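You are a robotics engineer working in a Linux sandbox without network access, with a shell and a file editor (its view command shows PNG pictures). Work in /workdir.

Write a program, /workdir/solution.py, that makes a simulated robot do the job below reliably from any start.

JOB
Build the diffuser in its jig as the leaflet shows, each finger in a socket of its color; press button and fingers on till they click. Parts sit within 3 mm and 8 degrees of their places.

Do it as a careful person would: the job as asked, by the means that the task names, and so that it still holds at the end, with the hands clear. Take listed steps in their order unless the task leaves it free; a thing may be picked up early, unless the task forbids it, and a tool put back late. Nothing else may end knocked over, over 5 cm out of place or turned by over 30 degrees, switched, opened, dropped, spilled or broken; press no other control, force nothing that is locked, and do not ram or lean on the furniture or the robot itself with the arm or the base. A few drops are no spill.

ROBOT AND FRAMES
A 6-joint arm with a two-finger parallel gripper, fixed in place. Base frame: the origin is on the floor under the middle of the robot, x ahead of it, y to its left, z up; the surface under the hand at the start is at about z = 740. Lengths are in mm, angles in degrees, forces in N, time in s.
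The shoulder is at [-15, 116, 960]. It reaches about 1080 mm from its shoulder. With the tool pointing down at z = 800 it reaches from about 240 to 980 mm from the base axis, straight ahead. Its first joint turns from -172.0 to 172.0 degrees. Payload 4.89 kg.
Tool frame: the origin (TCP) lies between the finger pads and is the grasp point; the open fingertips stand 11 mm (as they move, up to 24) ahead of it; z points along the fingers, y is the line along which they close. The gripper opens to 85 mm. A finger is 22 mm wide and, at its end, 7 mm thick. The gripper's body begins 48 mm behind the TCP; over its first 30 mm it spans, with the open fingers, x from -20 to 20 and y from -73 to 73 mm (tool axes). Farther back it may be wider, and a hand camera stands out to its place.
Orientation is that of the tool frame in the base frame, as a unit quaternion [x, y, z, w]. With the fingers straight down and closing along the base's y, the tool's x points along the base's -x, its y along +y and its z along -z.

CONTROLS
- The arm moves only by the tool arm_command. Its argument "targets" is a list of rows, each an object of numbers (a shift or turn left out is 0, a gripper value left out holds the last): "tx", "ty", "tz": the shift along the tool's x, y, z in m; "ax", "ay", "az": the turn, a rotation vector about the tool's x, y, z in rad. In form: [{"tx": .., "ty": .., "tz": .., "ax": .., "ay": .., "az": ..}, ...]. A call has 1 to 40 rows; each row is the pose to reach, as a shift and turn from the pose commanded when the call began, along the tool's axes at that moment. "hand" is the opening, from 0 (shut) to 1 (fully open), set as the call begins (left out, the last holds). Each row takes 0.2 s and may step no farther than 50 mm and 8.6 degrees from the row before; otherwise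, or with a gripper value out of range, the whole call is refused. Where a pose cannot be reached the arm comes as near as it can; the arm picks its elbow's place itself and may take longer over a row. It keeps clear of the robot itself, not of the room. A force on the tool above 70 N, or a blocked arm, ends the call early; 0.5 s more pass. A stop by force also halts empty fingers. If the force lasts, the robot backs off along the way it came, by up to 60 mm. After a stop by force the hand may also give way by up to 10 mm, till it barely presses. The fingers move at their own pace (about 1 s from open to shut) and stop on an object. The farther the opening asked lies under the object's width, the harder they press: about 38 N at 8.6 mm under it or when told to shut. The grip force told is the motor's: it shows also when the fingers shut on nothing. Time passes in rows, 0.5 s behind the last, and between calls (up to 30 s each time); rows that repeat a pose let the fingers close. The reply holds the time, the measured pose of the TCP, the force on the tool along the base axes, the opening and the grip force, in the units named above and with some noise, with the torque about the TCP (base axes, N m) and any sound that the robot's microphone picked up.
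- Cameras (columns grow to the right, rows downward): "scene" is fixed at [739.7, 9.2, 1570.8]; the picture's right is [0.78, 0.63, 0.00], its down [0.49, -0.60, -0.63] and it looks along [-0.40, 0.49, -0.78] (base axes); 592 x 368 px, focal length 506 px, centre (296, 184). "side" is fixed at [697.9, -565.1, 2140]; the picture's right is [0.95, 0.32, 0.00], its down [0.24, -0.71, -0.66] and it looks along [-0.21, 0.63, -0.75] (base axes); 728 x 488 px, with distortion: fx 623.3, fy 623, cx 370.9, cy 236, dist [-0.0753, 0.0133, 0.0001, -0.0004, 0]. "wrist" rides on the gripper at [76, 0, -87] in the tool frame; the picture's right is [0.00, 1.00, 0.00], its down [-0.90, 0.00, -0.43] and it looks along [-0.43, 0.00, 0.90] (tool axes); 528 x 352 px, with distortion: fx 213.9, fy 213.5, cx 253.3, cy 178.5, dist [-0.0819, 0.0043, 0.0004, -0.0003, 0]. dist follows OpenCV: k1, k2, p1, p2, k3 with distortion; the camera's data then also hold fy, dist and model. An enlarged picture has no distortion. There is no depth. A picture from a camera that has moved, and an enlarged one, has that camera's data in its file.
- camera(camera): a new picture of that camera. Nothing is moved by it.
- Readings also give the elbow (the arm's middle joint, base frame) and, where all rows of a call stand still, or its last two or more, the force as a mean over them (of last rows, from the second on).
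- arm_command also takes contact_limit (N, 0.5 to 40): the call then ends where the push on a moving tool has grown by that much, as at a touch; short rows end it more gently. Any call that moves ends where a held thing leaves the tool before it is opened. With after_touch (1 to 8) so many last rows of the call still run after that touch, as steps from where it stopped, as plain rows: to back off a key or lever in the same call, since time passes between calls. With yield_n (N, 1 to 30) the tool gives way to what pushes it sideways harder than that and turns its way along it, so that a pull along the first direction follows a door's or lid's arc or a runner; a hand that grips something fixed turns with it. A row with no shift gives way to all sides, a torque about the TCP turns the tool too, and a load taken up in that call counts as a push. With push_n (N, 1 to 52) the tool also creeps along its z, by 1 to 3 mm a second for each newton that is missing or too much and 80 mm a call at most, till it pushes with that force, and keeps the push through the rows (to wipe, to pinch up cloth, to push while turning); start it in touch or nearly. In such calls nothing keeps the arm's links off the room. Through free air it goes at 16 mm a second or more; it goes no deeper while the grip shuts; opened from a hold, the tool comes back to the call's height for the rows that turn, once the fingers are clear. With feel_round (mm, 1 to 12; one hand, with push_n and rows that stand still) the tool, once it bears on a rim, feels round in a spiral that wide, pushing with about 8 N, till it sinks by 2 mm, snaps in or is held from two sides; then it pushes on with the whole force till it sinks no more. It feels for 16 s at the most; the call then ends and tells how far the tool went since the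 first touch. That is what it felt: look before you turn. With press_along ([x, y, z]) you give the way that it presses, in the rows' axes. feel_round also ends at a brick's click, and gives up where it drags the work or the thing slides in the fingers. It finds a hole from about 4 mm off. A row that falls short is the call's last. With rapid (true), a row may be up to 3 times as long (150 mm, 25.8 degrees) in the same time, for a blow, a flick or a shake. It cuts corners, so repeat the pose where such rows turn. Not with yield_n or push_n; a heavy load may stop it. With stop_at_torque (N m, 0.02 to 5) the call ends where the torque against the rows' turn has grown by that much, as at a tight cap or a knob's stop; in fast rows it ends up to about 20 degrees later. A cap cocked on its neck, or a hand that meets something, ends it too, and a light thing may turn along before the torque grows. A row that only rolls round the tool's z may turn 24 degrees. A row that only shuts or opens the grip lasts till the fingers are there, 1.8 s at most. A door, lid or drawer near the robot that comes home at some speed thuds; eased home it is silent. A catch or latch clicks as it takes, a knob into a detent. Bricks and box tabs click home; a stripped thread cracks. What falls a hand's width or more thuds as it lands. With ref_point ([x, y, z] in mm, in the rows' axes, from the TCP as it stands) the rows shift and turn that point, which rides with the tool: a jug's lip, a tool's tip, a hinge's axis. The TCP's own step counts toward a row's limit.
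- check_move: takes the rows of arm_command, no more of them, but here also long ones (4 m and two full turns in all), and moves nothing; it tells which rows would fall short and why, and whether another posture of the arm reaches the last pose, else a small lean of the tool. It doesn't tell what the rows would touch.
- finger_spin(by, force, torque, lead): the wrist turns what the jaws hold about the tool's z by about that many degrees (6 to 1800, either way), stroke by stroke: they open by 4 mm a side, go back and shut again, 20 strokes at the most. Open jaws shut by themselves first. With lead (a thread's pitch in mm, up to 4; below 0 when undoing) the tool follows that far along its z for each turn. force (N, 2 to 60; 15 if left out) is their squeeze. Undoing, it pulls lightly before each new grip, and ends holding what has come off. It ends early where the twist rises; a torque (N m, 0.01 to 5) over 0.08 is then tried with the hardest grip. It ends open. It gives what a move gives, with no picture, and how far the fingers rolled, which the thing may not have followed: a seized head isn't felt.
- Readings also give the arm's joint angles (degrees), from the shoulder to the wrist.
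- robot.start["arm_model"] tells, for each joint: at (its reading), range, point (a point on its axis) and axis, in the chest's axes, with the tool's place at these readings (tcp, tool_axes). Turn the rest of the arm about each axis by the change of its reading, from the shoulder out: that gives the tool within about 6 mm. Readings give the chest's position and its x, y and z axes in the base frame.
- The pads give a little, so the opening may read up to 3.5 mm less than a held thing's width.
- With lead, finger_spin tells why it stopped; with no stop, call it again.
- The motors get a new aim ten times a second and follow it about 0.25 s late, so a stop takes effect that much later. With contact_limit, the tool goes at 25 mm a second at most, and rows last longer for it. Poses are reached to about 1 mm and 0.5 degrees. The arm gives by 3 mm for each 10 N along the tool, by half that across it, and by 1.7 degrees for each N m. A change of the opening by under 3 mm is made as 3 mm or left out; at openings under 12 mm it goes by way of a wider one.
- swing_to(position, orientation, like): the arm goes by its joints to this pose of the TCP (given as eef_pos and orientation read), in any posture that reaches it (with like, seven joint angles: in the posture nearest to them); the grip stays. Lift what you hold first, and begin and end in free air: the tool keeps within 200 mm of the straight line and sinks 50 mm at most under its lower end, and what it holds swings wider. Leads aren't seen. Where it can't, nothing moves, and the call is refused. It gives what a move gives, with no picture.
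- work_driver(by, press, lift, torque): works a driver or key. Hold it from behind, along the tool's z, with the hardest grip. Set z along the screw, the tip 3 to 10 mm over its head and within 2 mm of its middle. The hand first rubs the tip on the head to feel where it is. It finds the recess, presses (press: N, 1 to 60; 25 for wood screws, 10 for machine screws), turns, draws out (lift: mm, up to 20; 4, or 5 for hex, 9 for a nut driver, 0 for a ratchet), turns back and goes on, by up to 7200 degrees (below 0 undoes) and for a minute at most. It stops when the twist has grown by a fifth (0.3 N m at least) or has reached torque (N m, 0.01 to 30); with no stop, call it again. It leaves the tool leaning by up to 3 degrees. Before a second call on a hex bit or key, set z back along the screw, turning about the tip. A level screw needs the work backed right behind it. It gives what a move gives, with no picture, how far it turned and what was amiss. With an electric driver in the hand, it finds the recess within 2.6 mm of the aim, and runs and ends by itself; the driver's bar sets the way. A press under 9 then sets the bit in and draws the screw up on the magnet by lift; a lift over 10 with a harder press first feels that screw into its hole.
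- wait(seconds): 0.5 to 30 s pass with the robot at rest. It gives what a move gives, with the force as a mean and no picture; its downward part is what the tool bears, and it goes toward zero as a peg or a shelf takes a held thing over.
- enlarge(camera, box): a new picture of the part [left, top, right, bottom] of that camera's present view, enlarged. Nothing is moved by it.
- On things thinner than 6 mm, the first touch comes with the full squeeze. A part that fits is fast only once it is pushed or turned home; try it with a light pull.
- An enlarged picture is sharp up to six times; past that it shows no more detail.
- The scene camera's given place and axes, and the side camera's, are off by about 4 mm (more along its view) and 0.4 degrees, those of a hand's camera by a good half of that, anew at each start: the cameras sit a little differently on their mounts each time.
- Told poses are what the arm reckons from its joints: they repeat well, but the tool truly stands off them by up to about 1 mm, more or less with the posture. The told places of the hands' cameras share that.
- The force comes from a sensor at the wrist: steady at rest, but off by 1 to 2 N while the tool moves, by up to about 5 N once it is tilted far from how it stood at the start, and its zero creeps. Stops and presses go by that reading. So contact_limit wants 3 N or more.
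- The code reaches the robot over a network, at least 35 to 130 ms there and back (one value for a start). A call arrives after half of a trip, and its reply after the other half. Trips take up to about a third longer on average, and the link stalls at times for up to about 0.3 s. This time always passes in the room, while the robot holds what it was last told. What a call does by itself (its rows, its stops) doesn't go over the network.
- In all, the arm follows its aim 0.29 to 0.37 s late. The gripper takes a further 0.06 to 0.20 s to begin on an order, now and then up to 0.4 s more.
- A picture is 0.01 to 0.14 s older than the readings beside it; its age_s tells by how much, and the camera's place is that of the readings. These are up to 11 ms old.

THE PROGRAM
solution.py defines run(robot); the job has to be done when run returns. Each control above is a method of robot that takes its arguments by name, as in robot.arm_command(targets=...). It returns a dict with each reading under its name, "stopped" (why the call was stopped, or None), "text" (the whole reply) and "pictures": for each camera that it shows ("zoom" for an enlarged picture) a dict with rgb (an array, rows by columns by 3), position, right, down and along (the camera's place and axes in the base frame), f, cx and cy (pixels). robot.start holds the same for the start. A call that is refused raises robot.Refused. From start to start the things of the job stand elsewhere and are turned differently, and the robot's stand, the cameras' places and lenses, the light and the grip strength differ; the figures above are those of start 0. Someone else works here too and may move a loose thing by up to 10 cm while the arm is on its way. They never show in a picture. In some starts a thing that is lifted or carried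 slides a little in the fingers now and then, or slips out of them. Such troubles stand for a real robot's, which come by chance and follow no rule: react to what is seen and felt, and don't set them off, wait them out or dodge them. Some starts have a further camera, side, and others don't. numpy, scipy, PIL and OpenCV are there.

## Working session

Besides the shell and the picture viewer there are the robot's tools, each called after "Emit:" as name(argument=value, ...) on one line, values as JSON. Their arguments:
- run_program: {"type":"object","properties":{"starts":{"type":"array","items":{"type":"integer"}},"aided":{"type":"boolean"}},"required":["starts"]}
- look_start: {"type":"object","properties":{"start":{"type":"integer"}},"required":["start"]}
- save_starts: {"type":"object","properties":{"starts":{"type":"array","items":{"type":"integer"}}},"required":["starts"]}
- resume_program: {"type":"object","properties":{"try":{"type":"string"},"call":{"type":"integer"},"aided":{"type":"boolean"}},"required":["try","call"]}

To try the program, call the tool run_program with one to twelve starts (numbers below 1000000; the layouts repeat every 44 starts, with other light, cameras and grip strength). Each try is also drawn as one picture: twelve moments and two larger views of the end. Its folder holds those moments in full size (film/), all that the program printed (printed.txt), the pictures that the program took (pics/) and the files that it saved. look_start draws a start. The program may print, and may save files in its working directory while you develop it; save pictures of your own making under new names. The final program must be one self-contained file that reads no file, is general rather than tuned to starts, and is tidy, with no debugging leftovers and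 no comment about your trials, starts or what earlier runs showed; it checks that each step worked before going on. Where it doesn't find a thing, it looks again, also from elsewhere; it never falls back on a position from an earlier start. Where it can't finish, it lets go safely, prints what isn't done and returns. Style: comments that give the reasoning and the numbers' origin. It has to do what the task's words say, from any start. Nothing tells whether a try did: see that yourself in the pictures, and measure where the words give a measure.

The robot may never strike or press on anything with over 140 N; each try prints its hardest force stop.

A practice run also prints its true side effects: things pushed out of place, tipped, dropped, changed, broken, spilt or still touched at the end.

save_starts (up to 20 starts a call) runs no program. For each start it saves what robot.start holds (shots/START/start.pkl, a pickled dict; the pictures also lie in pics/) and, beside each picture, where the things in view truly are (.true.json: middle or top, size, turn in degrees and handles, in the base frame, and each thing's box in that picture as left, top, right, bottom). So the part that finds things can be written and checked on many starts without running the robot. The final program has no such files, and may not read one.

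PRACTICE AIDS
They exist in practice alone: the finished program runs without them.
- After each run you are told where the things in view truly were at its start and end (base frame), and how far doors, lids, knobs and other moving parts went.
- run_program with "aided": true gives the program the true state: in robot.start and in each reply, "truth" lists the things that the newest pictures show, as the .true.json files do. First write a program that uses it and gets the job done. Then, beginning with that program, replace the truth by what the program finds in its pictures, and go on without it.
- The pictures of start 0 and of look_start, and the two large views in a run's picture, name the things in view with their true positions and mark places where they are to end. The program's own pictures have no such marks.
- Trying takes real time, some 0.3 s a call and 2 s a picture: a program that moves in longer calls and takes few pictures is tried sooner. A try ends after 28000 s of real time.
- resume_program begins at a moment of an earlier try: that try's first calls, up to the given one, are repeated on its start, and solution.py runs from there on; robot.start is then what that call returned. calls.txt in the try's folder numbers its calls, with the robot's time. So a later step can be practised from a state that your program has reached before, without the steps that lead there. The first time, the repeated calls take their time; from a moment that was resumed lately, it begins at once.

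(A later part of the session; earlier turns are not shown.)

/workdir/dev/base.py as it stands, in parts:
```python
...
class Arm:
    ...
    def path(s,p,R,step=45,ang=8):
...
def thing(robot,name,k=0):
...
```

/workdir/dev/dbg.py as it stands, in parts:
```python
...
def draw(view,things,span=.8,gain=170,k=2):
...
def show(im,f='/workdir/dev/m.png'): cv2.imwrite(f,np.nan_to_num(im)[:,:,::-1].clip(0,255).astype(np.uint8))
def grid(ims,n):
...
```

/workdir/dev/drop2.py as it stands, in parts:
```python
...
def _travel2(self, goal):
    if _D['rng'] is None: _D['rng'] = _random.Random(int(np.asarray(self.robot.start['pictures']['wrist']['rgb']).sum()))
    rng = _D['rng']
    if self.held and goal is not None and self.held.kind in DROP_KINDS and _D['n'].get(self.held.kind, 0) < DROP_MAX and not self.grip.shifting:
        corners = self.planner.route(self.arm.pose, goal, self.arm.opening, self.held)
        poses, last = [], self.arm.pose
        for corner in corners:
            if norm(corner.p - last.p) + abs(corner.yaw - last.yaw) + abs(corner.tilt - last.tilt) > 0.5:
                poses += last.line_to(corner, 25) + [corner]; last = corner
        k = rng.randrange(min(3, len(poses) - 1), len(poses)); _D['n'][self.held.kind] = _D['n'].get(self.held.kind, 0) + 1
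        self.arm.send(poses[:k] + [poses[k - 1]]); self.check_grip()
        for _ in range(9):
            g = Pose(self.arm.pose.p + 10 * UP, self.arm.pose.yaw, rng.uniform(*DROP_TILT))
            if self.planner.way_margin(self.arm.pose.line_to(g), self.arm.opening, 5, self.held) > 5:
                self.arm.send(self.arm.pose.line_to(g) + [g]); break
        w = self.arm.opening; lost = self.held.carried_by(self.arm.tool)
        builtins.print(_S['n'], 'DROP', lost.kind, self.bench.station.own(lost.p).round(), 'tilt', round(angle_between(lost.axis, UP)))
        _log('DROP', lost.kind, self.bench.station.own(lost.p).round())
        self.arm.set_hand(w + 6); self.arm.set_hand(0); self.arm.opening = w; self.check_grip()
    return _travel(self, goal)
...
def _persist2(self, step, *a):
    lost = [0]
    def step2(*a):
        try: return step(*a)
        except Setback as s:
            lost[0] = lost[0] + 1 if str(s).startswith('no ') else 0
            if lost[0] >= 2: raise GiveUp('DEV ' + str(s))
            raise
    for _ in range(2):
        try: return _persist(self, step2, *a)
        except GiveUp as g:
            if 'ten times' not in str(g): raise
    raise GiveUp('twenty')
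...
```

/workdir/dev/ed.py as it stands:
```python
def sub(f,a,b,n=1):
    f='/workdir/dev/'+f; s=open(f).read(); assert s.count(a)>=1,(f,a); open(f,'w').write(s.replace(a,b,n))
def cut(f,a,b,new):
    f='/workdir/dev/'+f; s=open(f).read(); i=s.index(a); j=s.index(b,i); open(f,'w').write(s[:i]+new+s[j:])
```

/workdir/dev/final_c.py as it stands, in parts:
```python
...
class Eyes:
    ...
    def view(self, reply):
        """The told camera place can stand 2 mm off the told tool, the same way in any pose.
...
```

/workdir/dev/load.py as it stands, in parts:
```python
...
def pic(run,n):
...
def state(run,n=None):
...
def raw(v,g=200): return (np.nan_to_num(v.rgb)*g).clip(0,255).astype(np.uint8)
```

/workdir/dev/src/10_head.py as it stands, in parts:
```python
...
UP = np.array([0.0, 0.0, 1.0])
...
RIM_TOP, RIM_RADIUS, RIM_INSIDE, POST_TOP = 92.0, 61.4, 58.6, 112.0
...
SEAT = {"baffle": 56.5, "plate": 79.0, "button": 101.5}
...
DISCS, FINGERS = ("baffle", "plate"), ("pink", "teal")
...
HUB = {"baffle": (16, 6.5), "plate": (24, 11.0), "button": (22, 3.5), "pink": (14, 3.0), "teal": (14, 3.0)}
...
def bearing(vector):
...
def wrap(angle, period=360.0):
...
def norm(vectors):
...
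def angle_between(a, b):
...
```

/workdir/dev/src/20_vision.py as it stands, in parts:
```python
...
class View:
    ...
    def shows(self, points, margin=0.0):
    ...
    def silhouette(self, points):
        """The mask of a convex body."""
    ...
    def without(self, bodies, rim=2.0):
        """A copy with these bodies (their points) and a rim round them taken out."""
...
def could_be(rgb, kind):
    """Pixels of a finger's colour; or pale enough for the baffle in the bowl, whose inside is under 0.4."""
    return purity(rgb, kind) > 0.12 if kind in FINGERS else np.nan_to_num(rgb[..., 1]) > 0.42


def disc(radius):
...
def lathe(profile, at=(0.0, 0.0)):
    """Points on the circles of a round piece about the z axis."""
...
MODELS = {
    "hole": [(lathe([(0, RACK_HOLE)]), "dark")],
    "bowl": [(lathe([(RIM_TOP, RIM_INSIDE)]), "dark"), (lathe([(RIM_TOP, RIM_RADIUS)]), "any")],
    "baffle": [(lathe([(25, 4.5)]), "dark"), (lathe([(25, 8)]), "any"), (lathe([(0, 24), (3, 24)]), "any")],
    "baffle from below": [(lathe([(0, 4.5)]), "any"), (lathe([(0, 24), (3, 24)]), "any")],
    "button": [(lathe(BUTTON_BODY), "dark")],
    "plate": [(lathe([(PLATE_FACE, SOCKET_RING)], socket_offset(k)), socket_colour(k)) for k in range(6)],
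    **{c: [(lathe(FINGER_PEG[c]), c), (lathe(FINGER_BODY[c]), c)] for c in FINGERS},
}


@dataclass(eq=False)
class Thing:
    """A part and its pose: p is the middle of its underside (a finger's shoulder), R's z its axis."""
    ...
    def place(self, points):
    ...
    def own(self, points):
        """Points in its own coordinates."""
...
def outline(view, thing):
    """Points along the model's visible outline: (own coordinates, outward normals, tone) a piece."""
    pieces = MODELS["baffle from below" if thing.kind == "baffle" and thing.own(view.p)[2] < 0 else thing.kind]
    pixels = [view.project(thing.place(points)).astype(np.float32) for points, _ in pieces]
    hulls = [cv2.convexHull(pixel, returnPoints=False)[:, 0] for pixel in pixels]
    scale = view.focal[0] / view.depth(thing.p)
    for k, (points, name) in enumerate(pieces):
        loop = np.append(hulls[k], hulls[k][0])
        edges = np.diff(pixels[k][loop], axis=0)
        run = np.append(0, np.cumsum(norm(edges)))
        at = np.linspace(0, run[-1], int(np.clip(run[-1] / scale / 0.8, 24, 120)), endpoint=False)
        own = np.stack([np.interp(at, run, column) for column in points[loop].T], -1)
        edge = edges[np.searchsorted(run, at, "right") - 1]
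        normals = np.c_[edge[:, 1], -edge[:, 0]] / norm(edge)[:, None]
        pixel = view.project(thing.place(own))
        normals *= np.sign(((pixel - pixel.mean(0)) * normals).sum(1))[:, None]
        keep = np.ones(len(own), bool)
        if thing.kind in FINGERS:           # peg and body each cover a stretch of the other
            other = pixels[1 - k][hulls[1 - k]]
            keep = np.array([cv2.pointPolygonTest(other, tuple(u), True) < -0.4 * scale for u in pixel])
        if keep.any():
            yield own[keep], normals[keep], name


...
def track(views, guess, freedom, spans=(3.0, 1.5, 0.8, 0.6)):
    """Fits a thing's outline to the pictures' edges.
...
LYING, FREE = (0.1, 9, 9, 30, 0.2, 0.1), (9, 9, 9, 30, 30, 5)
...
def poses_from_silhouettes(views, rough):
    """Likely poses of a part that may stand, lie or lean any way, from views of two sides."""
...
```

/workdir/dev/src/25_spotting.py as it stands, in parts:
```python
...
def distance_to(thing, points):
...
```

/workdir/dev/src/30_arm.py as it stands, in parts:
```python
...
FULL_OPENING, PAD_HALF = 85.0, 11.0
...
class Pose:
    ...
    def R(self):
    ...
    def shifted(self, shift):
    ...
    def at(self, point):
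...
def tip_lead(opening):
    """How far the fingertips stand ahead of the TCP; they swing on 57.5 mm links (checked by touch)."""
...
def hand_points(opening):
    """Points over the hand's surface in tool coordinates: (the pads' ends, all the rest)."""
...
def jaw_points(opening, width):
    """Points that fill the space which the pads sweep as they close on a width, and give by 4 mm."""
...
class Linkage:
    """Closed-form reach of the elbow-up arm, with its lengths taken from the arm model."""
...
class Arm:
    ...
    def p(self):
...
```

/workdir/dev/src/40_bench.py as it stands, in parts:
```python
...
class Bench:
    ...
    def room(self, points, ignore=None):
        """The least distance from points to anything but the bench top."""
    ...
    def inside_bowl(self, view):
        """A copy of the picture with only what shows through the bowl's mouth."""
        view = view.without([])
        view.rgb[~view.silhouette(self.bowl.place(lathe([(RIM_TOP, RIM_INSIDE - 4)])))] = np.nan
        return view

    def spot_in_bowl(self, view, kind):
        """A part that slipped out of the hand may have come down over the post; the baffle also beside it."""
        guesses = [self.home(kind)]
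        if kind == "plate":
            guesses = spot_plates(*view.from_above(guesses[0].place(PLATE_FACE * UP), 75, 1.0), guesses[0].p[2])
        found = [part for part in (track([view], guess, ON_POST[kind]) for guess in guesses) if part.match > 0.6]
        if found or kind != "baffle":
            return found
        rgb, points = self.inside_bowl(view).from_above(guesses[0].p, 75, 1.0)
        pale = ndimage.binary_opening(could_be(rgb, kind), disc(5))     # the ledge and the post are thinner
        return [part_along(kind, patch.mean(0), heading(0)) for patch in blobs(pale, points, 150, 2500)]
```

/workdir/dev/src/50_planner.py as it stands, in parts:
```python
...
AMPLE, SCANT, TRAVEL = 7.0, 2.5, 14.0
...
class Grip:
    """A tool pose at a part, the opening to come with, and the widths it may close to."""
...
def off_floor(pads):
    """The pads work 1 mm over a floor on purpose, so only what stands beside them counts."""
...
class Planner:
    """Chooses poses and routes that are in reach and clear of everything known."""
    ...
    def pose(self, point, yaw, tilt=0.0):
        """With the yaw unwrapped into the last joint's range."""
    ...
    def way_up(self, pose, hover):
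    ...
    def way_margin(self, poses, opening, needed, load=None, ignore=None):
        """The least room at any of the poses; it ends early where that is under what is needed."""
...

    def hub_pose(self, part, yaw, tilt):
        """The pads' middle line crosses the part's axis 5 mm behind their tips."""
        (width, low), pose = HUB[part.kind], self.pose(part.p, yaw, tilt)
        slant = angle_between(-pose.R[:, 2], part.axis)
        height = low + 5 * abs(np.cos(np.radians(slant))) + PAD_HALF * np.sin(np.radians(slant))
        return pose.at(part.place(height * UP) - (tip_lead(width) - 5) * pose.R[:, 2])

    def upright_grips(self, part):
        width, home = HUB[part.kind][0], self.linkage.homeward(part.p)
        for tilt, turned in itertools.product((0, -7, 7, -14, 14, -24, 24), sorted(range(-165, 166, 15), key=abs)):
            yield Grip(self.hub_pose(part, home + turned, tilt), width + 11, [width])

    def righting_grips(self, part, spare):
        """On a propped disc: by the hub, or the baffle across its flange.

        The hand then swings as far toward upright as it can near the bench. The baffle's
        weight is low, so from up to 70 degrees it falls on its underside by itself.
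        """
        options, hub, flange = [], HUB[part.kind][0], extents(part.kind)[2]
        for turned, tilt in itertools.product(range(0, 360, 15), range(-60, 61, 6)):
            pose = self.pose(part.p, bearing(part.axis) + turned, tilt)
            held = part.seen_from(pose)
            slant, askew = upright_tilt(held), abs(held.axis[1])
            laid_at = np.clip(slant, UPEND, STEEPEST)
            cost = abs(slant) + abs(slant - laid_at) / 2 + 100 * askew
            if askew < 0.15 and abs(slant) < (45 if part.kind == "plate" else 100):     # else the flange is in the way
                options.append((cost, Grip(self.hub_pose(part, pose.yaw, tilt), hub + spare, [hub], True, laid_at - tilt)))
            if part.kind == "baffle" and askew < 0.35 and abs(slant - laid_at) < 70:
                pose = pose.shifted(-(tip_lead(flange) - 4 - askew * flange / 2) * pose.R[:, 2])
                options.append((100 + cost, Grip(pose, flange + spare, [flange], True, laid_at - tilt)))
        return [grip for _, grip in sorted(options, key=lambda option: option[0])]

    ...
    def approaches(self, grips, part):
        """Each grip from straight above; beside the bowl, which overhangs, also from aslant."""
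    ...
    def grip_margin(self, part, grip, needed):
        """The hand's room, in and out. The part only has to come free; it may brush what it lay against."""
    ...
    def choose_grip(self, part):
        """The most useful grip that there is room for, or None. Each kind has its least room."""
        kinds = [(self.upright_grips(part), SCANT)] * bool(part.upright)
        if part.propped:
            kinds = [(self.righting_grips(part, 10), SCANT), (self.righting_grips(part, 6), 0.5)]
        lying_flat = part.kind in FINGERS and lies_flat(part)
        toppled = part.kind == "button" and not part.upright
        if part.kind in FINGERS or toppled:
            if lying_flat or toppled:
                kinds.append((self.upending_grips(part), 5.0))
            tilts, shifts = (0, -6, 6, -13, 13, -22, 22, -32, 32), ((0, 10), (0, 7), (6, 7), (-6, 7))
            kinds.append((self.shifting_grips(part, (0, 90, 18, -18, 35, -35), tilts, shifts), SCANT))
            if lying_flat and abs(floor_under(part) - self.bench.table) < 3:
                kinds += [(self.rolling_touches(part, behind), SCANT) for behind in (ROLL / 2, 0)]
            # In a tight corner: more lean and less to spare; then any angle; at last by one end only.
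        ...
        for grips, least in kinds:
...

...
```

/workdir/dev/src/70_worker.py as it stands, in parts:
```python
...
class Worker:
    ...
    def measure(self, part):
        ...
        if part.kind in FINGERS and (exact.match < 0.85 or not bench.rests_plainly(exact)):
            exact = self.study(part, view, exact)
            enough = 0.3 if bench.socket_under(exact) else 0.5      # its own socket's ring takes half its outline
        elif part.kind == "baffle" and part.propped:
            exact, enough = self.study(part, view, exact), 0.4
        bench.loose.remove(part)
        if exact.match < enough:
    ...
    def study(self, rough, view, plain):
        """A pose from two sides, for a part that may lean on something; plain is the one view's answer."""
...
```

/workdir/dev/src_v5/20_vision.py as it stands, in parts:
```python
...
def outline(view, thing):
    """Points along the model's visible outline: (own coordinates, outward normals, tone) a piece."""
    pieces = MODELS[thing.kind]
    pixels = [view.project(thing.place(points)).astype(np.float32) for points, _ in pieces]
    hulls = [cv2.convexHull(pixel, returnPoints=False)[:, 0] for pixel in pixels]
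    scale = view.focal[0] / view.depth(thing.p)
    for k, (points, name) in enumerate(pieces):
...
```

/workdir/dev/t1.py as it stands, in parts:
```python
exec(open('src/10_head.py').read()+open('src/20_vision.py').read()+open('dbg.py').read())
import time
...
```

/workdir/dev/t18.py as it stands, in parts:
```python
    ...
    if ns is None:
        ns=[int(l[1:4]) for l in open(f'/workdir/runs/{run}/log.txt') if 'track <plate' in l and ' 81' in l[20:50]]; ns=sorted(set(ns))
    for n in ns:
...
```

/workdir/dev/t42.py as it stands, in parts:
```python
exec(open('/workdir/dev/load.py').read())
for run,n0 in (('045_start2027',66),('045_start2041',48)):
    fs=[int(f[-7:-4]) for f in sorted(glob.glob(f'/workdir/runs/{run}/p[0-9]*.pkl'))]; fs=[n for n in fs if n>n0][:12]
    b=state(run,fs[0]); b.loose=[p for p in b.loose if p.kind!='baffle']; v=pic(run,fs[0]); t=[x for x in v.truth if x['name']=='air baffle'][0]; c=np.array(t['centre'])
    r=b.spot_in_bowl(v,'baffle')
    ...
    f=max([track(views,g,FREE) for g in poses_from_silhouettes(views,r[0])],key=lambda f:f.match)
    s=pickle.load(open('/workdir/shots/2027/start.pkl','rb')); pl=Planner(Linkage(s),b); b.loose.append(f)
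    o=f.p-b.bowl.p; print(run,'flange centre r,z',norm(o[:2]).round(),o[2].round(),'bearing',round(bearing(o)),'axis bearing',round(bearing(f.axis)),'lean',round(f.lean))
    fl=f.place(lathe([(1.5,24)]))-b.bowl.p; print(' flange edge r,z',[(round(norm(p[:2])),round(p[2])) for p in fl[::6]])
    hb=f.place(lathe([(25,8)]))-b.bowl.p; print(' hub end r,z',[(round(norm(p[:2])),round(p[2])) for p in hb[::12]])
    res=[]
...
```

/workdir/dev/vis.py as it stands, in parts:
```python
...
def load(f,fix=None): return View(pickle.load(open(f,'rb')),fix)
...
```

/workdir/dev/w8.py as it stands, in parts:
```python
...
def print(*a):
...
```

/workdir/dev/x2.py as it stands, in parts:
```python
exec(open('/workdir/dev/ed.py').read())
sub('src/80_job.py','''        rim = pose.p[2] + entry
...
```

```bash
cd /workdir/dev; python3 - <<'E'
exec(open('/workdir/dev/ed.py').read())
cut('src/20_vision.py','    "baffle": [(lathe([(25, 4.5)])','    "button": [(lathe','''    "baffle": [(lathe([(0, 24), (3, 24)]), "any"), (lathe([(3, 8), (25, 8)]), "any")],
''')
sub('src/20_vision.py','''for c in FINGERS},
}
''','''for c in FINGERS},
}
# The baffle also shows the end that faces the camera.
BAFFLE_TOP = [(lathe([(25, 4.5)]), "dark"), (lathe([(25, 8)]), "any")]
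BAFFLE_UNDERSIDE = [(lathe([(0, 4.5)]), "any")]
''')
sub('src/20_vision.py','''    pieces = MODELS["baffle from below" if thing.kind == "baffle" and thing.own(view.p)[2] < 0 else thing.kind]
''','''    pieces = MODELS[thing.kind]
    if thing.kind == "baffle":
        pieces = pieces + (BAFFLE_TOP if thing.own(view.p)[2] > 0 else BAFFLE_UNDERSIDE)
''')
sub('src/20_vision.py','''        if thing.kind in FINGERS:           # peg and body each cover a stretch of the other
''','''        if k < 2 and thing.kind in FINGERS + ("baffle",):       # its two pieces each cover a stretch of the other
''')
E
cat > t43.py <<'E'
exec(open('/workdir/dev/load.py').read())
import re,sys
ims=[]
def ortho_vals(b,v):
    w=b.inside_bowl(v); g=w.rgb[...,1]; return np.nanpercentile(g,[50,70,80,90,97]).round(2)
for run in ('048_start2039','048_start2050','048_start2027','048_start500'):
    L=open(f'/workdir/runs/{run}/log.txt').read().splitlines()
    ns=[int(l[1:4]) for l in L if '] study <baffle' in l]
    fs=[int(f[-7:-4]) for f in sorted(glob.glob(f'/workdir/runs/{run}/p[0-9]*.pkl'))]
    for n in ns[:8:1][:(8 if '500' not in run else 1)]:
        i=fs.index(n); v0,v,w=pic(run,fs[i-1]),pic(run,n),pic(run,fs[i+1]); b=state(run,n); b.loose=[p for p in b.loose if p.kind!='baffle']
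        t=[x for x in v.truth if x['name']=='air baffle']
        if not t: continue
        t=t[0]; c=np.array(t['centre']); r=b.spot_in_bowl(v0,'baffle')
        if not r: print(run,n,'not spotted',ortho_vals(b,v0)); continue
        views=[b.inside_bowl(x) for x in (v,w)]
        G=poses_from_silhouettes(views,r[0]); F=[track(views,g,FREE) for g in G]
        f=max(F,key=lambda f:f.match); print(run,n,t['tilt'],'err',(f.middle-c).round(),round(f.lean),round(f.match,2),[(round(x.lean),round(x.match,2)) for x in F],ortho_vals(b,v0))
        if len(ims)<16 and abs(f.lean-t['tilt'])>6: ims+=[draw(x,[f],k=1) for x in views]
if ims: show(grid(ims,4))
E
python3 t43.py
```

```text
048_start2039 53 74 err [-0.  0. -0.] 75 0.64 [(75, 0.64), (87, 0.57), (97, 0.55), (95, 0.27), (88, 0.31), (83, 0.34)] [0.1  0.13 0.2  0.36 0.51]
048_start2039 61 74 err [-10.   9.   0.] 107 0.29 [(62, 0.23), (107, 0.29), (65, 0.23), (121, 0.21), (72, 0.18), (116, 0.21)] [0.11 0.16 0.22 0.36 0.59]
048_start2039 184 74 err [-0. -0.  0.] 73 0.86 [(73, 0.85), (75, 0.66), (73, 0.86), (107, 0.52), (95, 0.3), (100, 0.32)] [0.1  0.13 0.2  0.37 0.51]
048_start2039 189 74 err [ 4. 10. -3.] 103 0.35 [(103, 0.35), (100, 0.28), (103, 0.33), (73, 0.24), (79, 0.18), (78, 0.22)] [0.1  0.14 0.22 0.39 0.55]
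048_start2039 194 74 err [ 1. 11. -2.] 98 0.34 [(97, 0.27), (100, 0.32), (98, 0.34), (85, 0.19), (79, 0.2), (83, 0.22)] [0.09 0.12 0.2  0.36 0.52]
048_start2050 50 73 err [ 0. -1. -1.] 73 0.86 [(73, 0.86), (73, 0.86), (108, 0.44), (107, 0.56), (107, 0.56), (71, 0.29)] [0.14 0.16 0.23 0.38 0.61]
048_start2050 55 73 err [ 0. -0. -0.] 73 0.82 [(73, 0.82), (87, 0.39), (73, 0.7), (100, 0.26), (88, 0.22), (91, 0.22)] [0.14 0.16 0.24 0.35 0.58]
048_start2050 60 73 err [ 0. -1. -0.] 73 0.82 [(91, 0.45), (86, 0.41), (73, 0.82), (89, 0.23), (89, 0.24), (94, 0.2)] [0.16 0.18 0.27 0.39 0.64]
048_start2050 65 73 err [ 0. -1. -1.] 73 0.87 [(73, 0.86), (85, 0.39), (73, 0.87), (107, 0.53), (91, 0.23), (105, 0.37)] [0.14 0.16 0.24 0.35 0.58]
048_start2050 70 73 err [ 0. -0. -1.] 73 0.78 [(73, 0.78), (73, 0.7), (91, 0.45), (101, 0.3), (93, 0.19), (88, 0.23)] [0.15 0.17 0.26 0.37 0.6 ]
048_start2050 75 73 err [ 1. -1. -0.] 73 0.62 [(73, 0.62), (91, 0.42), (92, 0.43), (92, 0.24), (87, 0.22), (81, 0.24)] [0.16 0.18 0.26 0.38 0.63]
048_start2050 80 73 err [ 0. -0. -1.] 73 0.88 [(73, 0.87), (73, 0.88), (73, 0.88), (104, 0.35), (102, 0.29), (101, 0.29)] [0.16 0.18 0.26 0.39 0.63]
048_start2050 85 73 err [ 0. -1. -1.] 73 0.88 [(75, 0.6), (73, 0.88), (85, 0.44), (94, 0.19), (105, 0.35), (89, 0.25)] [0.14 0.16 0.25 0.36 0.59]
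048_start2027 67 143 err [0. 0. 0.] 143 0.86 [(143, 0.86), (143, 0.86), (143, 0.86), (30, 0.31), (37, 0.41), (37, 0.4)] [0.15 0.24 0.45 0.8  1.01]
048_start500 50 151 err [ 1. -0.  0.] 151 0.83 [(151, 0.83), (151, 0.83), (151, 0.83), (29, 0.49), (29, 0.49), (29, 0.49)] [0.17 0.26 0.48 0.93 1.08]
```

```bash
cd /workdir/dev; python3 - <<'E'
exec(open('/workdir/dev/ed.py').read())
sub('src/20_vision.py','whose inside is under 0.4.','whose wall is under 0.25.')
sub('src/20_vision.py','> 0.42','> 0.3')
E
python3 t43.py | cut -c1-60
cat > t44.py <<'E'
exec(open('/workdir/dev/load.py').read())
for run,n in (('048_start2039',184),('048_start2050',50)):
    fs=[int(f[-7:-4]) for f in sorted(glob.glob(f'/workdir/runs/{run}/p[0-9]*.pkl'))]
    i=fs.index(n); v0,v,w=pic(run,fs[i-1]),pic(run,n),pic(run,fs[i+1]); b=state(run,n); b.loose=[p for p in b.loose if p.kind!='baffle']
    r=b.spot_in_bowl(v0,'baffle'); views=[b.inside_bowl(x) for x in (v,w)]
    f=max([track(views,g,FREE) for g in poses_from_silhouettes(views,r[0])],key=lambda f:f.match)
    s=pickle.load(open('/workdir/shots/2027/start.pkl','rb')); pl=Planner(Linkage(s),b); b.loose.append(f)
    o=f.p-b.bowl.p; print(run,'flange centre r,z',norm(o[:2]).round(),o[2].round(),'bearing',round(bearing(o)),'axis bearing',round(bearing(f.axis)),'lean',round(f.lean))
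    fl=f.place(lathe([(1.5,24)]))-b.bowl.p; print(' flange edge r,z',[(round(norm(p[:2])),round(p[2])) for p in fl[::6]])
    hb=f.place(lathe([(25,8)]))-b.bowl.p; print(' hub end r,z',[(round(norm(p[:2])),round(p[2])) for p in hb[::12]])
    res=[]
    for g in pl.approaches(pl.righting_grips(f,6),f):
        m=pl.way_margin(pl.way_up(g.pose,g.hover),g.opening,-99,ignore=f); res.append((round(float(m),1),g.pose.tilt,round(wrap(g.pose.yaw-bearing(f.axis))),g.opening,round(g.swing),round(float(b.room(off_floor(g.pose.place(jaw_points(g.opening,g.widths[0]))),f)),1),round(float(pl.grip_margin(f,g,-99)),1)))
    for x in sorted(res,reverse=True)[:10]: print(x)
E
python3 t44.py
```

```text
048_start2039 53 74 err [-0. -0.  0.] 73 0.89 [(73, 0.89), (
048_start2039 61 74 err [-0. -1.  0.] 74 0.81 [(74, 0.81), (
048_start2039 184 74 err [-0. -0.  0.] 73 0.86 [(73, 0.85), 
048_start2039 189 74 err [-0. -0.  0.] 73 0.82 [(73, 0.82), 
048_start2039 194 74 err [  4.  18. -12.] 147 0.28 [(36, 0.2
048_start2050 50 73 err [  4.  -8. -17.] 113 0.32 [(112, 0.3
048_start2050 55 73 err [ 0. -0. -0.] 73 0.87 [(73, 0.87), (
048_start2050 60 73 err [  0. -14. -12.] 110 0.21 [(101, 0.1
048_start2050 65 73 err [ 0. -1. -1.] 73 0.86 [(73, 0.86), (
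048_start2050 70 73 err [ 0. -0. -1.] 73 0.86 [(73, 0.86), (
048_start2050 75 73 err [ 0. -0.  0.] 72 0.75 [(73, 0.69), (
048_start2050 80 73 err [ 12. -11.  -3.] 84 0.31 [(84, 0.31)
048_start2050 85 73 err [ 0. -1. -1.] 73 0.88 [(73, 0.88), (
048_start2027 67 143 err [0. 0. 0.] 143 0.86 [(143, 0.86), (
048_start500 50 151 err [ 1. -0.  0.] 151 0.84 [(151, 0.83),
048_start2039 flange centre r,z 11.0 49.0 bearing -88 axis bearing -83 lean 73
 flange edge r,z [(19, 26), (21, 29), (25, 37), (26, 49), (22, 60), (13, 69), (6, 72), (14, 69), (23, 61), (28, 49), (27, 38), (22, 29)]
 hub end r,z [(37, 48), (37, 52), (34, 60), (33, 64), (35, 60), (37, 52)]
(-1.0, 24, 0, 22, 38, -1.0, -inf)
(-1.0, 24, 0, 22, 38, -1.0, -inf)
(-1.0, -24, -180, 22, -16, -1.0, -inf)
(-1.0, -24, -180, 22, -16, -1.0, -inf)
(-1.2, 6, 0, 54, 56, 3.2, -1.2)
(-1.2, 6, 0, 54, 56, 3.2, -1.2)
(-1.2, 0, 0, 54, 62, 4.3, -1.2)
(-1.2, 0, -180, 54, -40, 4.3, -1.2)
(-1.2, -6, -180, 54, -34, 3.2, -1.2)
(-1.2, -6, -180, 54, -34, 3.2, -1.2)
048_start2050 flange centre r,z 9.0 41.0 bearing -160 axis bearing -166 lean 113
 flange edge r,z [(1, 18), (13, 21), (23, 29), (27, 40), (26, 51), (22, 59), (19, 62), (21, 59), (25, 51), (25, 40), (20, 29), (11, 21)]
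 hub end r,z [(28, 24), (31, 27), (34, 35), (35, 38), (34, 35), (31, 27)]
(-3.6, 30, -165, 54, -70, -3.6, -inf)
(-3.6, 0, 0, 54, 62, -1.1, -inf)
(-3.6, -30, 15, 54, 92, -3.6, -inf)
(-3.7, 18, 15, 54, 44, -2.3, -inf)
(-3.7, 18, 15, 54, 44, -2.3, -inf)
(-3.7, 12, 15, 54, 50, -1.7, -inf)
(-3.7, 12, 15, 54, 50, -1.7, -inf)
(-3.7, 12, -15, 54, 50, -3.0, -inf)
(-3.7, 12, -15, 54, 50, -3.0, -inf)
(-3.7, 6, 15, 54, 56, -1.5, -inf)
```

```bash
cd /workdir/dev; python3 - <<'E'
exec(open('/workdir/dev/ed.py').read())
cut('src/40_bench.py','''        """A copy of the picture with only what shows through''','''        return view
''','''        """A copy of the picture with only what shows through the bowl's mouth, within its pale ledge."""
        view = view.without([])
        for circle in ((RIM_TOP, RIM_INSIDE - 4), (SEAT["plate"], 50)):
            view.rgb[~view.silhouette(self.bowl.place(lathe([circle])))] = np.nan
''')
sub('src/40_bench.py','# the ledge and the post are thinner','# the post is thinner')
cut('src/50_planner.py','    def hub_pose(','    def upright_grips','''    def hub_pose(self, part, yaw, tilt, depth=5.0):
        """The pads' middle line crosses the part's axis so many mm behind their tips."""
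        (width, low), pose = HUB[part.kind], self.pose(part.p, yaw, tilt)
        slant = angle_between(-pose.R[:, 2], part.axis)
        height = low + depth * abs(np.cos(np.radians(slant))) + PAD_HALF * np.sin(np.radians(slant))
        return pose.at(part.place(height * UP) - (tip_lead(width) - depth) * pose.R[:, 2])

''')
sub('src/50_planner.py','def righting_grips(self, part, spare):','def righting_grips(self, part, spare, depth):')
sub('src/50_planner.py','''                options.append((cost, Grip(self.hub_pose(part, pose.yaw, tilt), hub + spare, [hub], True, laid_at - tilt)))
''','''                at_hub = self.hub_pose(part, pose.yaw, tilt, depth)
                options.append((cost, Grip(at_hub, hub + spare, [hub], True, laid_at - tilt)))
''')
sub('src/50_planner.py','''                pose = pose.shifted(-(tip_lead(flange) - 4 - askew * flange / 2) * pose.R[:, 2])
                options.append((100 + cost, Grip(pose, flange + spare, [flange], True, laid_at - tilt)))
''','''                at_flange = pose.shifted((depth + askew * flange / 2 - tip_lead(flange)) * pose.R[:, 2])
                options.append((100 + cost, Grip(at_flange, flange + spare, [flange], True, laid_at - tilt)))
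''')
sub('src/50_planner.py','[(self.righting_grips(part, 10), SCANT), (self.righting_grips(part, 6), 0.5)]','[(self.righting_grips(part, 10, 5), SCANT), (self.righting_grips(part, 5, 2), 0.0)]')
E
python3 t43.py | cut -c1-60;  sed -i 's/righting_grips(f,6)/righting_grips(f,5,2)/' t44.py t42.py; python3 t44.py; python3 t42.py
```

```text
048_start2039 53 74 err [-0. -0.  0.] 73 0.89 [(73, 0.89), (
048_start2039 61 74 err [-0. -1.  0.] 74 0.81 [(74, 0.81), (
048_start2039 184 74 err [-0. -0.  0.] 73 0.86 [(73, 0.85), 
048_start2039 189 74 err [-0. -0.  0.] 73 0.82 [(73, 0.82), 
048_start2039 194 74 err [  4.  18. -12.] 147 0.28 [(36, 0.2
048_start2050 50 73 err [  4.  -8. -17.] 113 0.32 [(112, 0.3
048_start2050 55 73 err [ 0. -0. -0.] 73 0.87 [(73, 0.87), (
048_start2050 60 73 err [  0. -14. -12.] 110 0.21 [(101, 0.1
048_start2050 65 73 err [ 0. -1. -1.] 73 0.86 [(73, 0.86), (
048_start2050 70 73 err [ 0. -0. -1.] 73 0.86 [(73, 0.86), (
048_start2050 75 73 err [ 0. -0.  0.] 72 0.75 [(73, 0.69), (
048_start2050 80 73 err [ 12. -11.  -3.] 84 0.31 [(84, 0.31)
048_start2050 85 73 err [ 0. -1. -1.] 73 0.88 [(73, 0.88), (
048_start2027 67 143 err [0. 0. 0.] 143 0.86 [(143, 0.86), (
048_start500 50 151 err [ 1. -0.  0.] 151 0.85 [(151, 0.83),
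048_start2039 flange centre r,z 11.0 49.0 bearing -88 axis bearing -83 lean 73
 flange edge r,z [(19, 26), (21, 29), (25, 37), (26, 49), (22, 60), (13, 69), (6, 72), (14, 69), (23, 61), (28, 49), (27, 38), (22, 29)]
 hub end r,z [(37, 48), (37, 52), (34, 60), (33, 64), (35, 60), (37, 52)]
(1.2, 24, 0, 21, 38, 1.1, 1.2)
(1.2, 24, 0, 21, 38, 1.1, 1.2)
(1.2, -24, -180, 21, -16, 1.1, 1.2)
(1.2, -24, -180, 21, -16, 1.1, 1.2)
(0.4, 18, 0, 21, 44, 0.7, 0.4)
(0.4, 18, 0, 21, 44, 0.7, 0.4)
(0.4, 0, 0, 21, 62, 0.7, 0.4)
(0.4, 0, -180, 21, -40, 0.7, 0.4)
(0.4, -18, -180, 21, -22, 0.7, 0.4)
(0.4, -18, -180, 21, -22, 0.7, 0.4)
048_start2050 flange centre r,z 9.0 41.0 bearing -160 axis bearing -166 lean 113
 flange edge r,z [(1, 18), (13, 21), (23, 29), (27, 40), (26, 51), (22, 59), (19, 62), (21, 59), (25, 51), (25, 40), (20, 29), (11, 21)]
 hub end r,z [(28, 24), (31, 27), (34, 35), (35, 38), (34, 35), (31, 27)]
(-2.7, 0, 0, 53, 62, -0.7, -inf)
(-2.9, 6, -180, 53, -46, -0.9, -inf)
(-2.9, 6, -180, 53, -46, -0.9, -inf)
(-2.9, -6, 0, 53, 68, -0.9, -inf)
(-2.9, -6, 0, 53, 68, -0.9, -inf)
(-3.2, 0, 15, 53, 62, -0.9, -inf)
(-3.5, 6, 0, 53, 56, -0.8, -inf)
(-3.5, 6, 0, 53, 56, -0.8, -inf)
(-3.6, 12, -180, 53, -52, -1.0, -inf)
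(-3.6, 12, -180, 53, -52, -1.0, -inf)
045_start2027 flange centre r,z 27.0 75.0 bearing -167 axis bearing 2 lean 131
 flange edge r,z [(41, 56), (39, 59), (36, 67), (30, 76), (21, 85), (12, 91), (12, 92), (23, 88), (33, 81), (40, 72), (42, 63), (42, 57)]
 hub end r,z [(13, 52), (10, 56), (5, 62), (6, 64), (13, 61), (16, 55)]
[(2.5, 42, -180, -82, 6.2), (2.5, 42, -180, -82, 6.2), (2.5, -42, 0, 104, 6.2), (2.5, -42, 0, 104, 6.2), (1.6, 36, -180, -76, -3.1), (1.6, 36, -180, -76, -3.1), (1.6, -36, 0, 98, -3.1), (1.6, -36, 0, 98, -3.1), (1.5, 36, -180, -76, 5.4), (1.5, 36, -180, -76, 5.4)]
045_start2041 flange centre r,z 26.0 74.0 bearing -124 axis bearing -175 lean 154
 flange edge r,z [(23, 62), (34, 64), (43, 68), (48, 73), (49, 79), (47, 82), (42, 83), (35, 81), (26, 77), (15, 71), (5, 66), (10, 63)]
 hub end r,z [(29, 48), (37, 50), (41, 53), (40, 55), (33, 53), (27, 49)]
[(-3.2, 60, -165, -100, -4.1), (-3.2, -60, 15, 122, -4.1), (-3.4, 54, -165, -94, -3.9), (-3.4, 48, 150, -88, -2.7), (-3.4, -30, 45, 92, 1.7), (-3.4, -30, 45, 92, 1.7), (-3.4, -30, 30, 92, -0.2), (-3.4, -30, 30, 92, -0.2), (-3.4, -36, 45, 98, 0.2), (-3.4, -36, 45, 98, 0.2)]
```

```bash
cd /workdir/dev; python3 - <<'E'
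exec(open('/workdir/dev/load.py').read())
ims=[]
for run,n in (('048_start2039',194),('048_start2050',50),('048_start2050',60),('048_start2050',80)):
    fs=[int(f[-7:-4]) for f in sorted(glob.glob(f'/workdir/runs/{run}/p[0-9]*.pkl'))]
    i=fs.index(n); b=state(run,n)
    for v in (pic(run,n),pic(run,fs[i+1])):
        v=b.inside_bowl(v); im=raw(v,300); m=ndimage.binary_opening(could_be(v.rgb,'baffle'),disc(2)); im[m,0]=255; ims.append(im)
show(grid(ims,4))
E
```

```text
(no output)
```

View /workdir/dev/m.png

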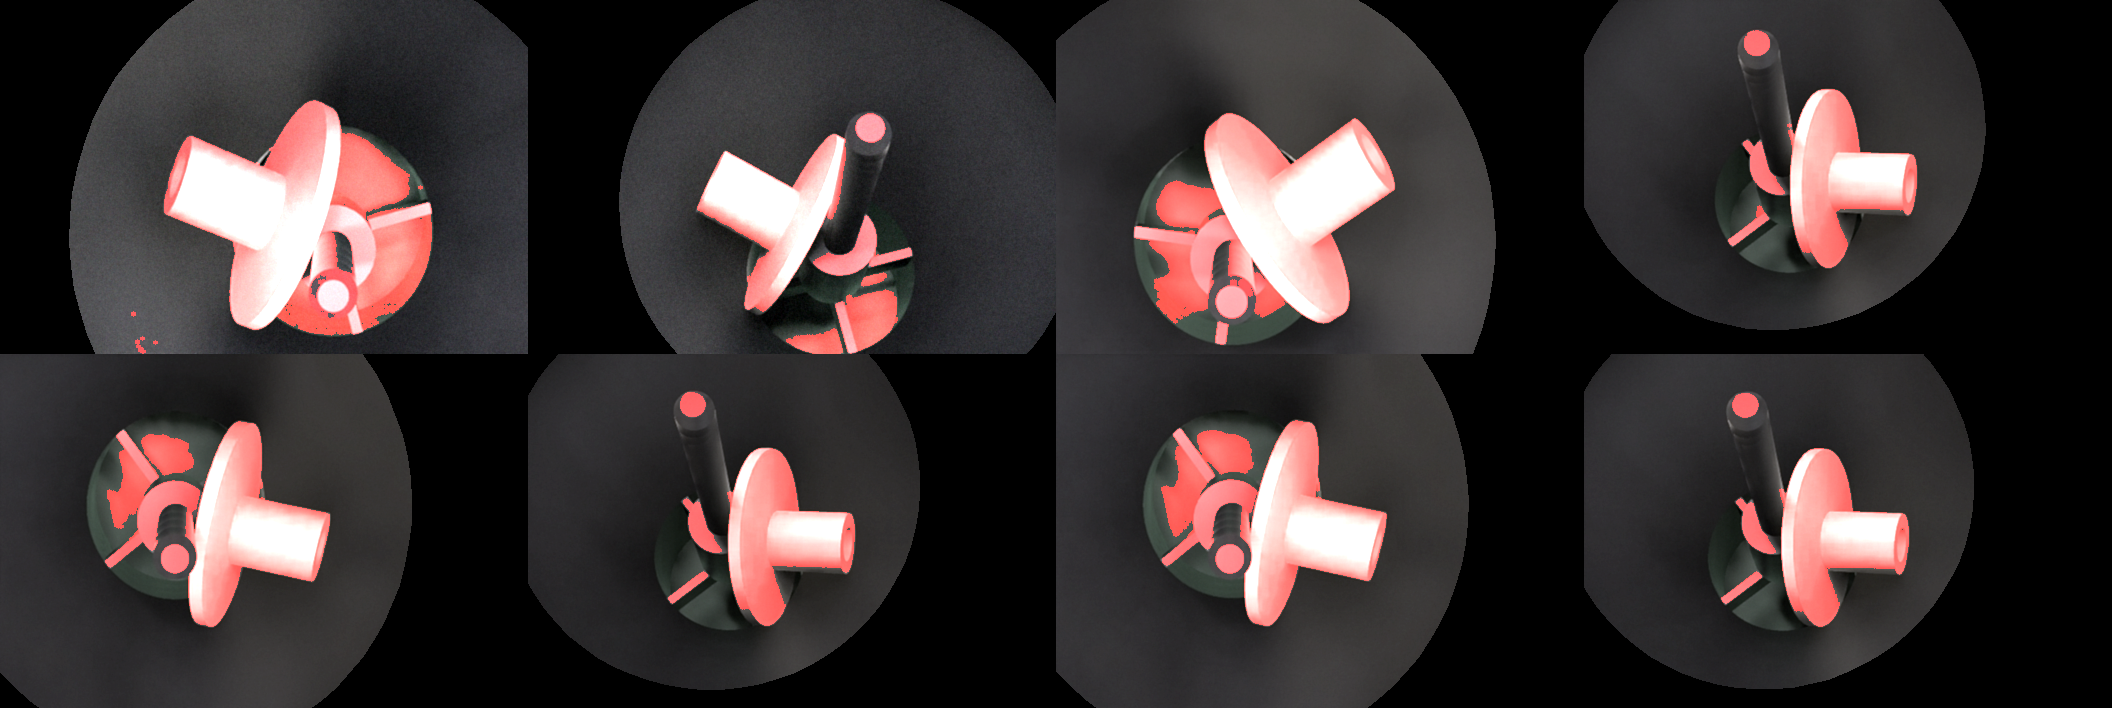

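```bash
cd /workdir/dev; python3 - <<'E'
exec(open('/workdir/dev/ed.py').read())
cut('src/40_bench.py','''        """A copy of the picture with only what shows through''','''        return view
''','''        """A copy of the picture with only what shows between the bowl's ledge and its post, which are pale."""
        view = view.without([self.bowl.place(lathe([(SEAT["baffle"], 7), (POST_TOP, 3)]))], 0)
        for circle in ((RIM_TOP, RIM_INSIDE - 4), (SEAT["plate"], 50)):
            view.rgb[~view.silhouette(self.bowl.place(lathe([circle])))] = np.nan
''')
sub('src/40_bench.py','     # the post is thinner','')
sub('src/20_vision.py','np.nan_to_num(rgb[..., 1]) > 0.3','np.nan_to_num(rgb.min(-1)) > 0.33')
sub('src/20_vision.py','''"""Pixels of a finger's colour; or pale enough for the baffle in the bowl, whose wall is under 0.25."""''','''"""Pixels of a finger's colour; or pale enough for the baffle in the bowl, where all else is under 0.3."""''')
E
python3 t43.py | cut -c1-130;  python3 t41.py | grep -E "^045|grip"
```

```text
048_start2039 53 74 err [-0. -0.  0.] 73 0.88 [(73, 0.87), (73, 0.88), (73, 0.88), (107, 0.58), (107, 0.6), (107, 0.58)] [0.09 0.1
048_start2039 61 74 err [-1.  3.  3.] 106 0.49 [(106, 0.48), (106, 0.49), (113, 0.33), (72, 0.15), (71, 0.15), (68, 0.26)] [0.1  0
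048_start2039 184 74 err [-0. -0.  0.] 73 0.85 [(73, 0.84), (73, 0.84), (73, 0.85), (107, 0.53), (107, 0.54), (107, 0.54)] [0.09 0
048_start2039 189 74 err [-0. -0.  0.] 73 0.82 [(73, 0.82), (73, 0.81), (73, 0.82), (107, 0.56), (107, 0.55), (107, 0.56)] [0.09 0
048_start2039 194 74 err [-0. -0.  0.] 73 0.8 [(73, 0.8), (73, 0.8), (73, 0.8), (107, 0.55), (107, 0.55), (107, 0.56)] [0.08 0.1  
048_start2050 50 73 err [ 0. -1. -1.] 73 0.85 [(73, 0.85), (73, 0.85), (73, 0.84), (107, 0.58), (107, 0.59), (107, 0.58)] [0.14 0.
048_start2050 55 73 err [ 0. -0. -0.] 73 0.88 [(73, 0.88), (73, 0.88), (73, 0.88), (107, 0.55), (107, 0.55), (107, 0.55)] [0.14 0.
048_start2050 60 73 err [ 0. -1. -0.] 73 0.85 [(73, 0.85), (73, 0.84), (73, 0.85), (107, 0.57), (107, 0.55), (107, 0.56)] [0.16 0.
048_start2050 65 73 err [ 0. -1. -1.] 73 0.87 [(73, 0.87), (73, 0.86), (73, 0.86), (107, 0.55), (107, 0.55), (107, 0.55)] [0.13 0.
048_start2050 70 73 err [ 0. -0. -1.] 73 0.86 [(73, 0.86), (73, 0.86), (73, 0.86), (107, 0.55), (107, 0.54), (105, 0.35)] [0.14 0.
048_start2050 75 73 err [ 0. -0.  0.] 73 0.73 [(73, 0.71), (73, 0.72), (73, 0.73), (107, 0.49), (107, 0.45), (100, 0.33)] [0.15 0.
048_start2050 80 73 err [ 0. -0. -1.] 73 0.88 [(73, 0.88), (73, 0.88), (73, 0.88), (107, 0.56), (107, 0.56), (107, 0.56)] [0.15 0.
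048_start2050 85 73 err [ 0. -1. -1.] 73 0.88 [(73, 0.88), (73, 0.88), (73, 0.88), (107, 0.54), (107, 0.53), (107, 0.54)] [0.14 0.
048_start2027 67 143 err [0. 0. 0.] 143 0.86 [(143, 0.85), (143, 0.85), (143, 0.86), (30, 0.32), (30, 0.31), (30, 0.31)] [0.15 0.1
048_start500 50 151 err [ 1. -0.  0.] 151 0.83 [(151, 0.83), (151, 0.83), (151, 0.83), (29, 0.45), (30, 0.45), (29, 0.46)] [0.17 0
045_start2027 130 [array([-8.,  2., -9.])]
  grip (-42, 360, 53, 104, True, np.float64(2.5))
045_start2050 43 [array([-9., -1., -0.])]
  grip (0, 360, 26, 43, False, np.float64(7.1))
045_start2041 152 [array([ 4., -1., -6.])]
  grip None
045_start500 89 [array([1., 1., 4.])]
  grip None
```

```bash
cd /workdir/dev; cat > t45.py <<'E'
exec(open('/workdir/dev/load.py').read())
import os
if not os.path.exists('/tmp/cases.pkl'):
    C=[]
    for run,n in (('048_start2039',184),('048_start2050',50),('048_start2027',67),('048_start500',50)):
        fs=[int(f[-7:-4]) for f in sorted(glob.glob(f'/workdir/runs/{run}/p[0-9]*.pkl'))]
        i=fs.index(n); v0,v,w=pic(run,fs[i-1]),pic(run,n),pic(run,fs[i+1]); b=state(run,n); b.loose=[p for p in b.loose if p.kind!='baffle']
        r=b.spot_in_bowl(v0,'baffle'); views=[b.inside_bowl(x) for x in (v,w)]
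        f=max([track(views,g,FREE) for g in poses_from_silhouettes(views,r[0])],key=lambda f:f.match); C.append((run,n,f.p,f.R))
    for run,n0 in (('045_start2027',66),('045_start2050',45),('045_start2041',48),('045_start500',48)):
        fs=[int(f[-7:-4]) for f in sorted(glob.glob(f'/workdir/runs/{run}/p[0-9]*.pkl'))]; fs=[n for n in fs if n>n0][:12]
        b=state(run,fs[0]); b.loose=[p for p in b.loose if p.kind!='baffle']; v=pic(run,fs[0]); t=[x for x in v.truth if x['name']=='air baffle'][0]; c=np.array(t['centre'])
        r=b.spot_in_bowl(v,'baffle')
        o=[pic(run,n) for n in fs[1:]]; o=[w for w in o if w.shows(c,30)]; w=min(o,key=lambda w:abs(angle_between(w.p-c,v.p-c)-26))
        views=[b.inside_bowl(x) for x in (v,w)]
        f=max([track(views,g,FREE) for g in poses_from_silhouettes(views,r[0])],key=lambda f:f.match); C.append((run,fs[0],f.p,f.R))
    pickle.dump(C,open('/tmp/cases.pkl','wb'))
for run,n,p,R in pickle.load(open('/tmp/cases.pkl','rb')):
    b=state(run,n); b.loose=[p for p in b.loose if p.kind!='baffle']; f=Thing('baffle',p,R)
    s=pickle.load(open('/workdir/shots/2027/start.pkl','rb')); pl=Planner(Linkage(s),b); b.loose.append(f)
    o=f.p-b.bowl.p; print(run,'flange centre r,z',norm(o[:2]).round(),o[2].round(),'axis off radial',round(wrap(bearing(f.axis)-bearing(o))),'lean',round(f.lean))
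    res=[]
    for g in list(pl.approaches(pl.righting_grips(f,5,2),f)):
        m=pl.way_margin(pl.way_up(g.pose,g.hover),g.opening,-5,ignore=f)
        if m>-5: res.append((round(float(m),1),g.pose.tilt,round(wrap(g.pose.yaw-bearing(o))),g.opening,round(g.swing),round(float(b.room(off_floor(g.pose.place(jaw_points(g.opening,g.widths[0]))),f)),1),round(float(pl.grip_margin(f,g,-99)),1)))
    print('   ',sorted(set(res),reverse=True)[:4]); t0=time.time(); g=pl.choose_grip(f); print('    ->',g and (g.pose.tilt,g.opening),round(time.time()-t0,1),'s')
E
python3 t45.py
```

```text
048_start2039 flange centre r,z 11.0 49.0 axis off radial 4 lean 73
    [(1.2, 24, 4, 21, 38, 1.1, 1.2), (1.2, -24, -176, 21, -16, 1.1, 1.2), (0.4, 18, 4, 21, 44, 0.7, 0.4), (0.4, 0, 4, 21, 62, 0.7, 0.4)]
    -> (24, 21) 1.2 s
048_start2050 flange centre r,z 11.0 48.0 axis off radial 2 lean 73
    [(1.1, 24, 2, 21, 38, 1.3, 1.1), (1.1, -24, -178, 21, -16, 1.3, 1.1), (-0.0, 6, 2, 53, 56, 4.3, -0.0), (-0.0, 0, 2, 53, 62, 5.5, -0.0)]
    -> (24, 21) 1.2 s
048_start2027 flange centre r,z 27.0 74.0 axis off radial 170 lean 143
    [(2.2, 42, -10, 53, -82, 5.9, 2.2), (2.2, 42, -10, 53, -82, 5.9, -inf), (2.2, -42, 170, 53, 104, 5.9, 2.2), (2.2, -42, 170, 53, 104, 5.9, -inf)]
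    -> (-42, 53) 0.6 s
048_start500 flange centre r,z 27.0 71.0 axis off radial -80 lean 151
    [(-3.5, -30, -35, 53, 92, -2.9, -inf), (-3.7, 60, 115, 53, -100, -4.0, -inf), (-3.7, 54, 115, 53, -94, -4.1, -inf), (-3.7, 54, 85, 21, -94, -3.1, -inf)]
    -> None 0.7 s
045_start2027 flange centre r,z 27.0 75.0 axis off radial 170 lean 131
    [(2.5, 42, -10, 53, -82, 6.2, 2.5), (2.5, 42, -10, 53, -82, 6.2, -inf), (2.5, -42, 170, 53, 104, 6.2, 2.5), (2.5, -42, 170, 53, 104, 6.2, -inf)]
    -> (-42, 53) 0.8 s
045_start2050 flange centre r,z 27.0 47.0 axis off radial -180 lean 43
    [(6.2, 0, 0, 21, -40, 3.1, 6.2), (6.2, 0, -180, 21, 43, 3.1, 6.2), (5.8, 30, 0, 21, -43, -0.2, -inf), (5.8, 18, 0, 21, -43, -0.2, -inf)]
    -> (0, 26) 0.4 s
045_start2041 flange centre r,z 26.0 74.0 axis off radial -51 lean 154
    [(-3.2, -30, -6, 53, 92, 1.6, -3.2), (-3.3, 60, 144, 53, -100, -4.1, -inf), (-3.3, -36, -6, 53, 98, 0.1, -3.3), (-3.3, -36, -6, 53, 98, 0.1, -inf)]
    -> None 0.7 s
045_start500 flange centre r,z 9.0 52.0 axis off radial -17 lean 88
    [(-0.2, 18, -17, 53, 44, 5.8, -0.2), (-0.2, -18, 163, 53, -22, 5.8, -0.2), (-0.3, 12, -17, 53, 50, 5.7, -0.3), (-0.3, 0, 163, 53, -40, 5.6, -0.3)]
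    -> None 1.2 s
```

```bash
cd /workdir/dev; sed -i 's/askew < 0.35 and/askew < 0.5 and/' src/50_planner.py; cat > t46.py <<'E'
exec(open('/workdir/dev/load.py').read())
for run,n,p,R in pickle.load(open('/tmp/cases.pkl','rb')):
    if run not in ('048_start500','045_start2041'): continue
    b=state(run,n); b.loose=[p for p in b.loose if p.kind!='baffle']; f=Thing('baffle',p,R)
    s=pickle.load(open('/workdir/shots/2027/start.pkl','rb')); pl=Planner(Linkage(s),b); b.loose.append(f); o=f.p-b.bowl.p
    res=[]
    for g in pl.righting_grips(f,5,2):
        pads,rest=hand_points(round(g.opening)); P=np.r_[pads,rest]; W=g.pose.place(P); W[:len(pads)]=off_floor(W[:len(pads)]); d=distance_to(b.bowl,W); k=d.argmin(); w=W[k]-b.bowl.p
        res.append((round(float(d[k]),1),g.pose.tilt,round(wrap(g.pose.yaw-bearing(o))),g.opening,tuple(P[k].round().tolist()),round(norm(w[:2])),round(w[2])))
    print(run); [print('  ',x) for x in sorted(res,reverse=True)[:6]]
E
python3 t46.py
```

```text
048_start500
   (-3.4, -30, -35, 53, (11.0, -30.0, 20.0), 53, 61)
   (-3.4, -60, 175, 53, (20.0, -58.0, -30.0), 58, 73)
   (-3.5, -54, 10, 53, (12.0, -26.0, -16.0), 56, 75)
   (-3.6, -54, -170, 53, (4.0, -34.0, 20.0), 52, 61)
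   (-3.6, -60, -5, 53, (12.0, 34.0, -9.0), 57, 70)
   (-3.7, 60, 115, 53, (-4.0, 30.0, 12.0), 57, 70)
045_start2041
   (-2.8, -48, 24, 53, (11.0, 34.0, 16.0), 51, 62)
   (-3.2, -30, -6, 53, (11.0, -41.0, 5.0), 58, 74)
   (-3.2, -36, 9, 53, (11.0, 41.0, 5.0), 58, 71)
   (-3.3, 60, 144, 53, (-7.0, 34.0, 12.0), 56, 70)
   (-3.3, -36, -6, 53, (11.0, -41.0, 5.0), 58, 72)
   (-3.3, -60, -36, 53, (7.0, -34.0, 12.0), 56, 70)
```

```bash
cd /workdir/dev; sed -i 's/askew < 0.5 and/askew < 0.35 and/; s/(self.righting_grips(part, 5, 2), 0.0)/(self.righting_grips(part, 5, 2), -1.0)/' src/50_planner.py
python3 - <<'E'
exec(open('/workdir/dev/ed.py').read())
sub('src/70_worker.py','''            exact, enough = self.study(part, view, exact), 0.4
''','''            exact = self.study(part, view, exact)
''')
E
cat wrap.py drop2.py | sed "s/k = rng.randrange(min(3, len(poses) - 1), len(poses))/k = rng.choice([i + 1 for i, q in enumerate(poses) if 8 < norm((q.p - self.bench.bowl.p)[:2]) < 45] or [len(poses)])/; s/line_to(corner, 25)/line_to(corner, 9)/; s/for _ in range(2):/for _ in range(1):/" > w9.py
echo "DROP_KINDS, DROP_MAX, DROP_TILT, STOP_AFTER = ('baffle', 'plate'), 1, (0, 1), 'plate'" >> w9.py
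sed -i 's/self.arm.send(poses\[:k\] + \[poses\[k - 1\]\])/self.arm.send(poses[:k][::-3][::-1] + [poses[k - 1]])/' w9.py; ./mk.sh w9.py
```

```text
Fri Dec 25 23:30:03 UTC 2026
```

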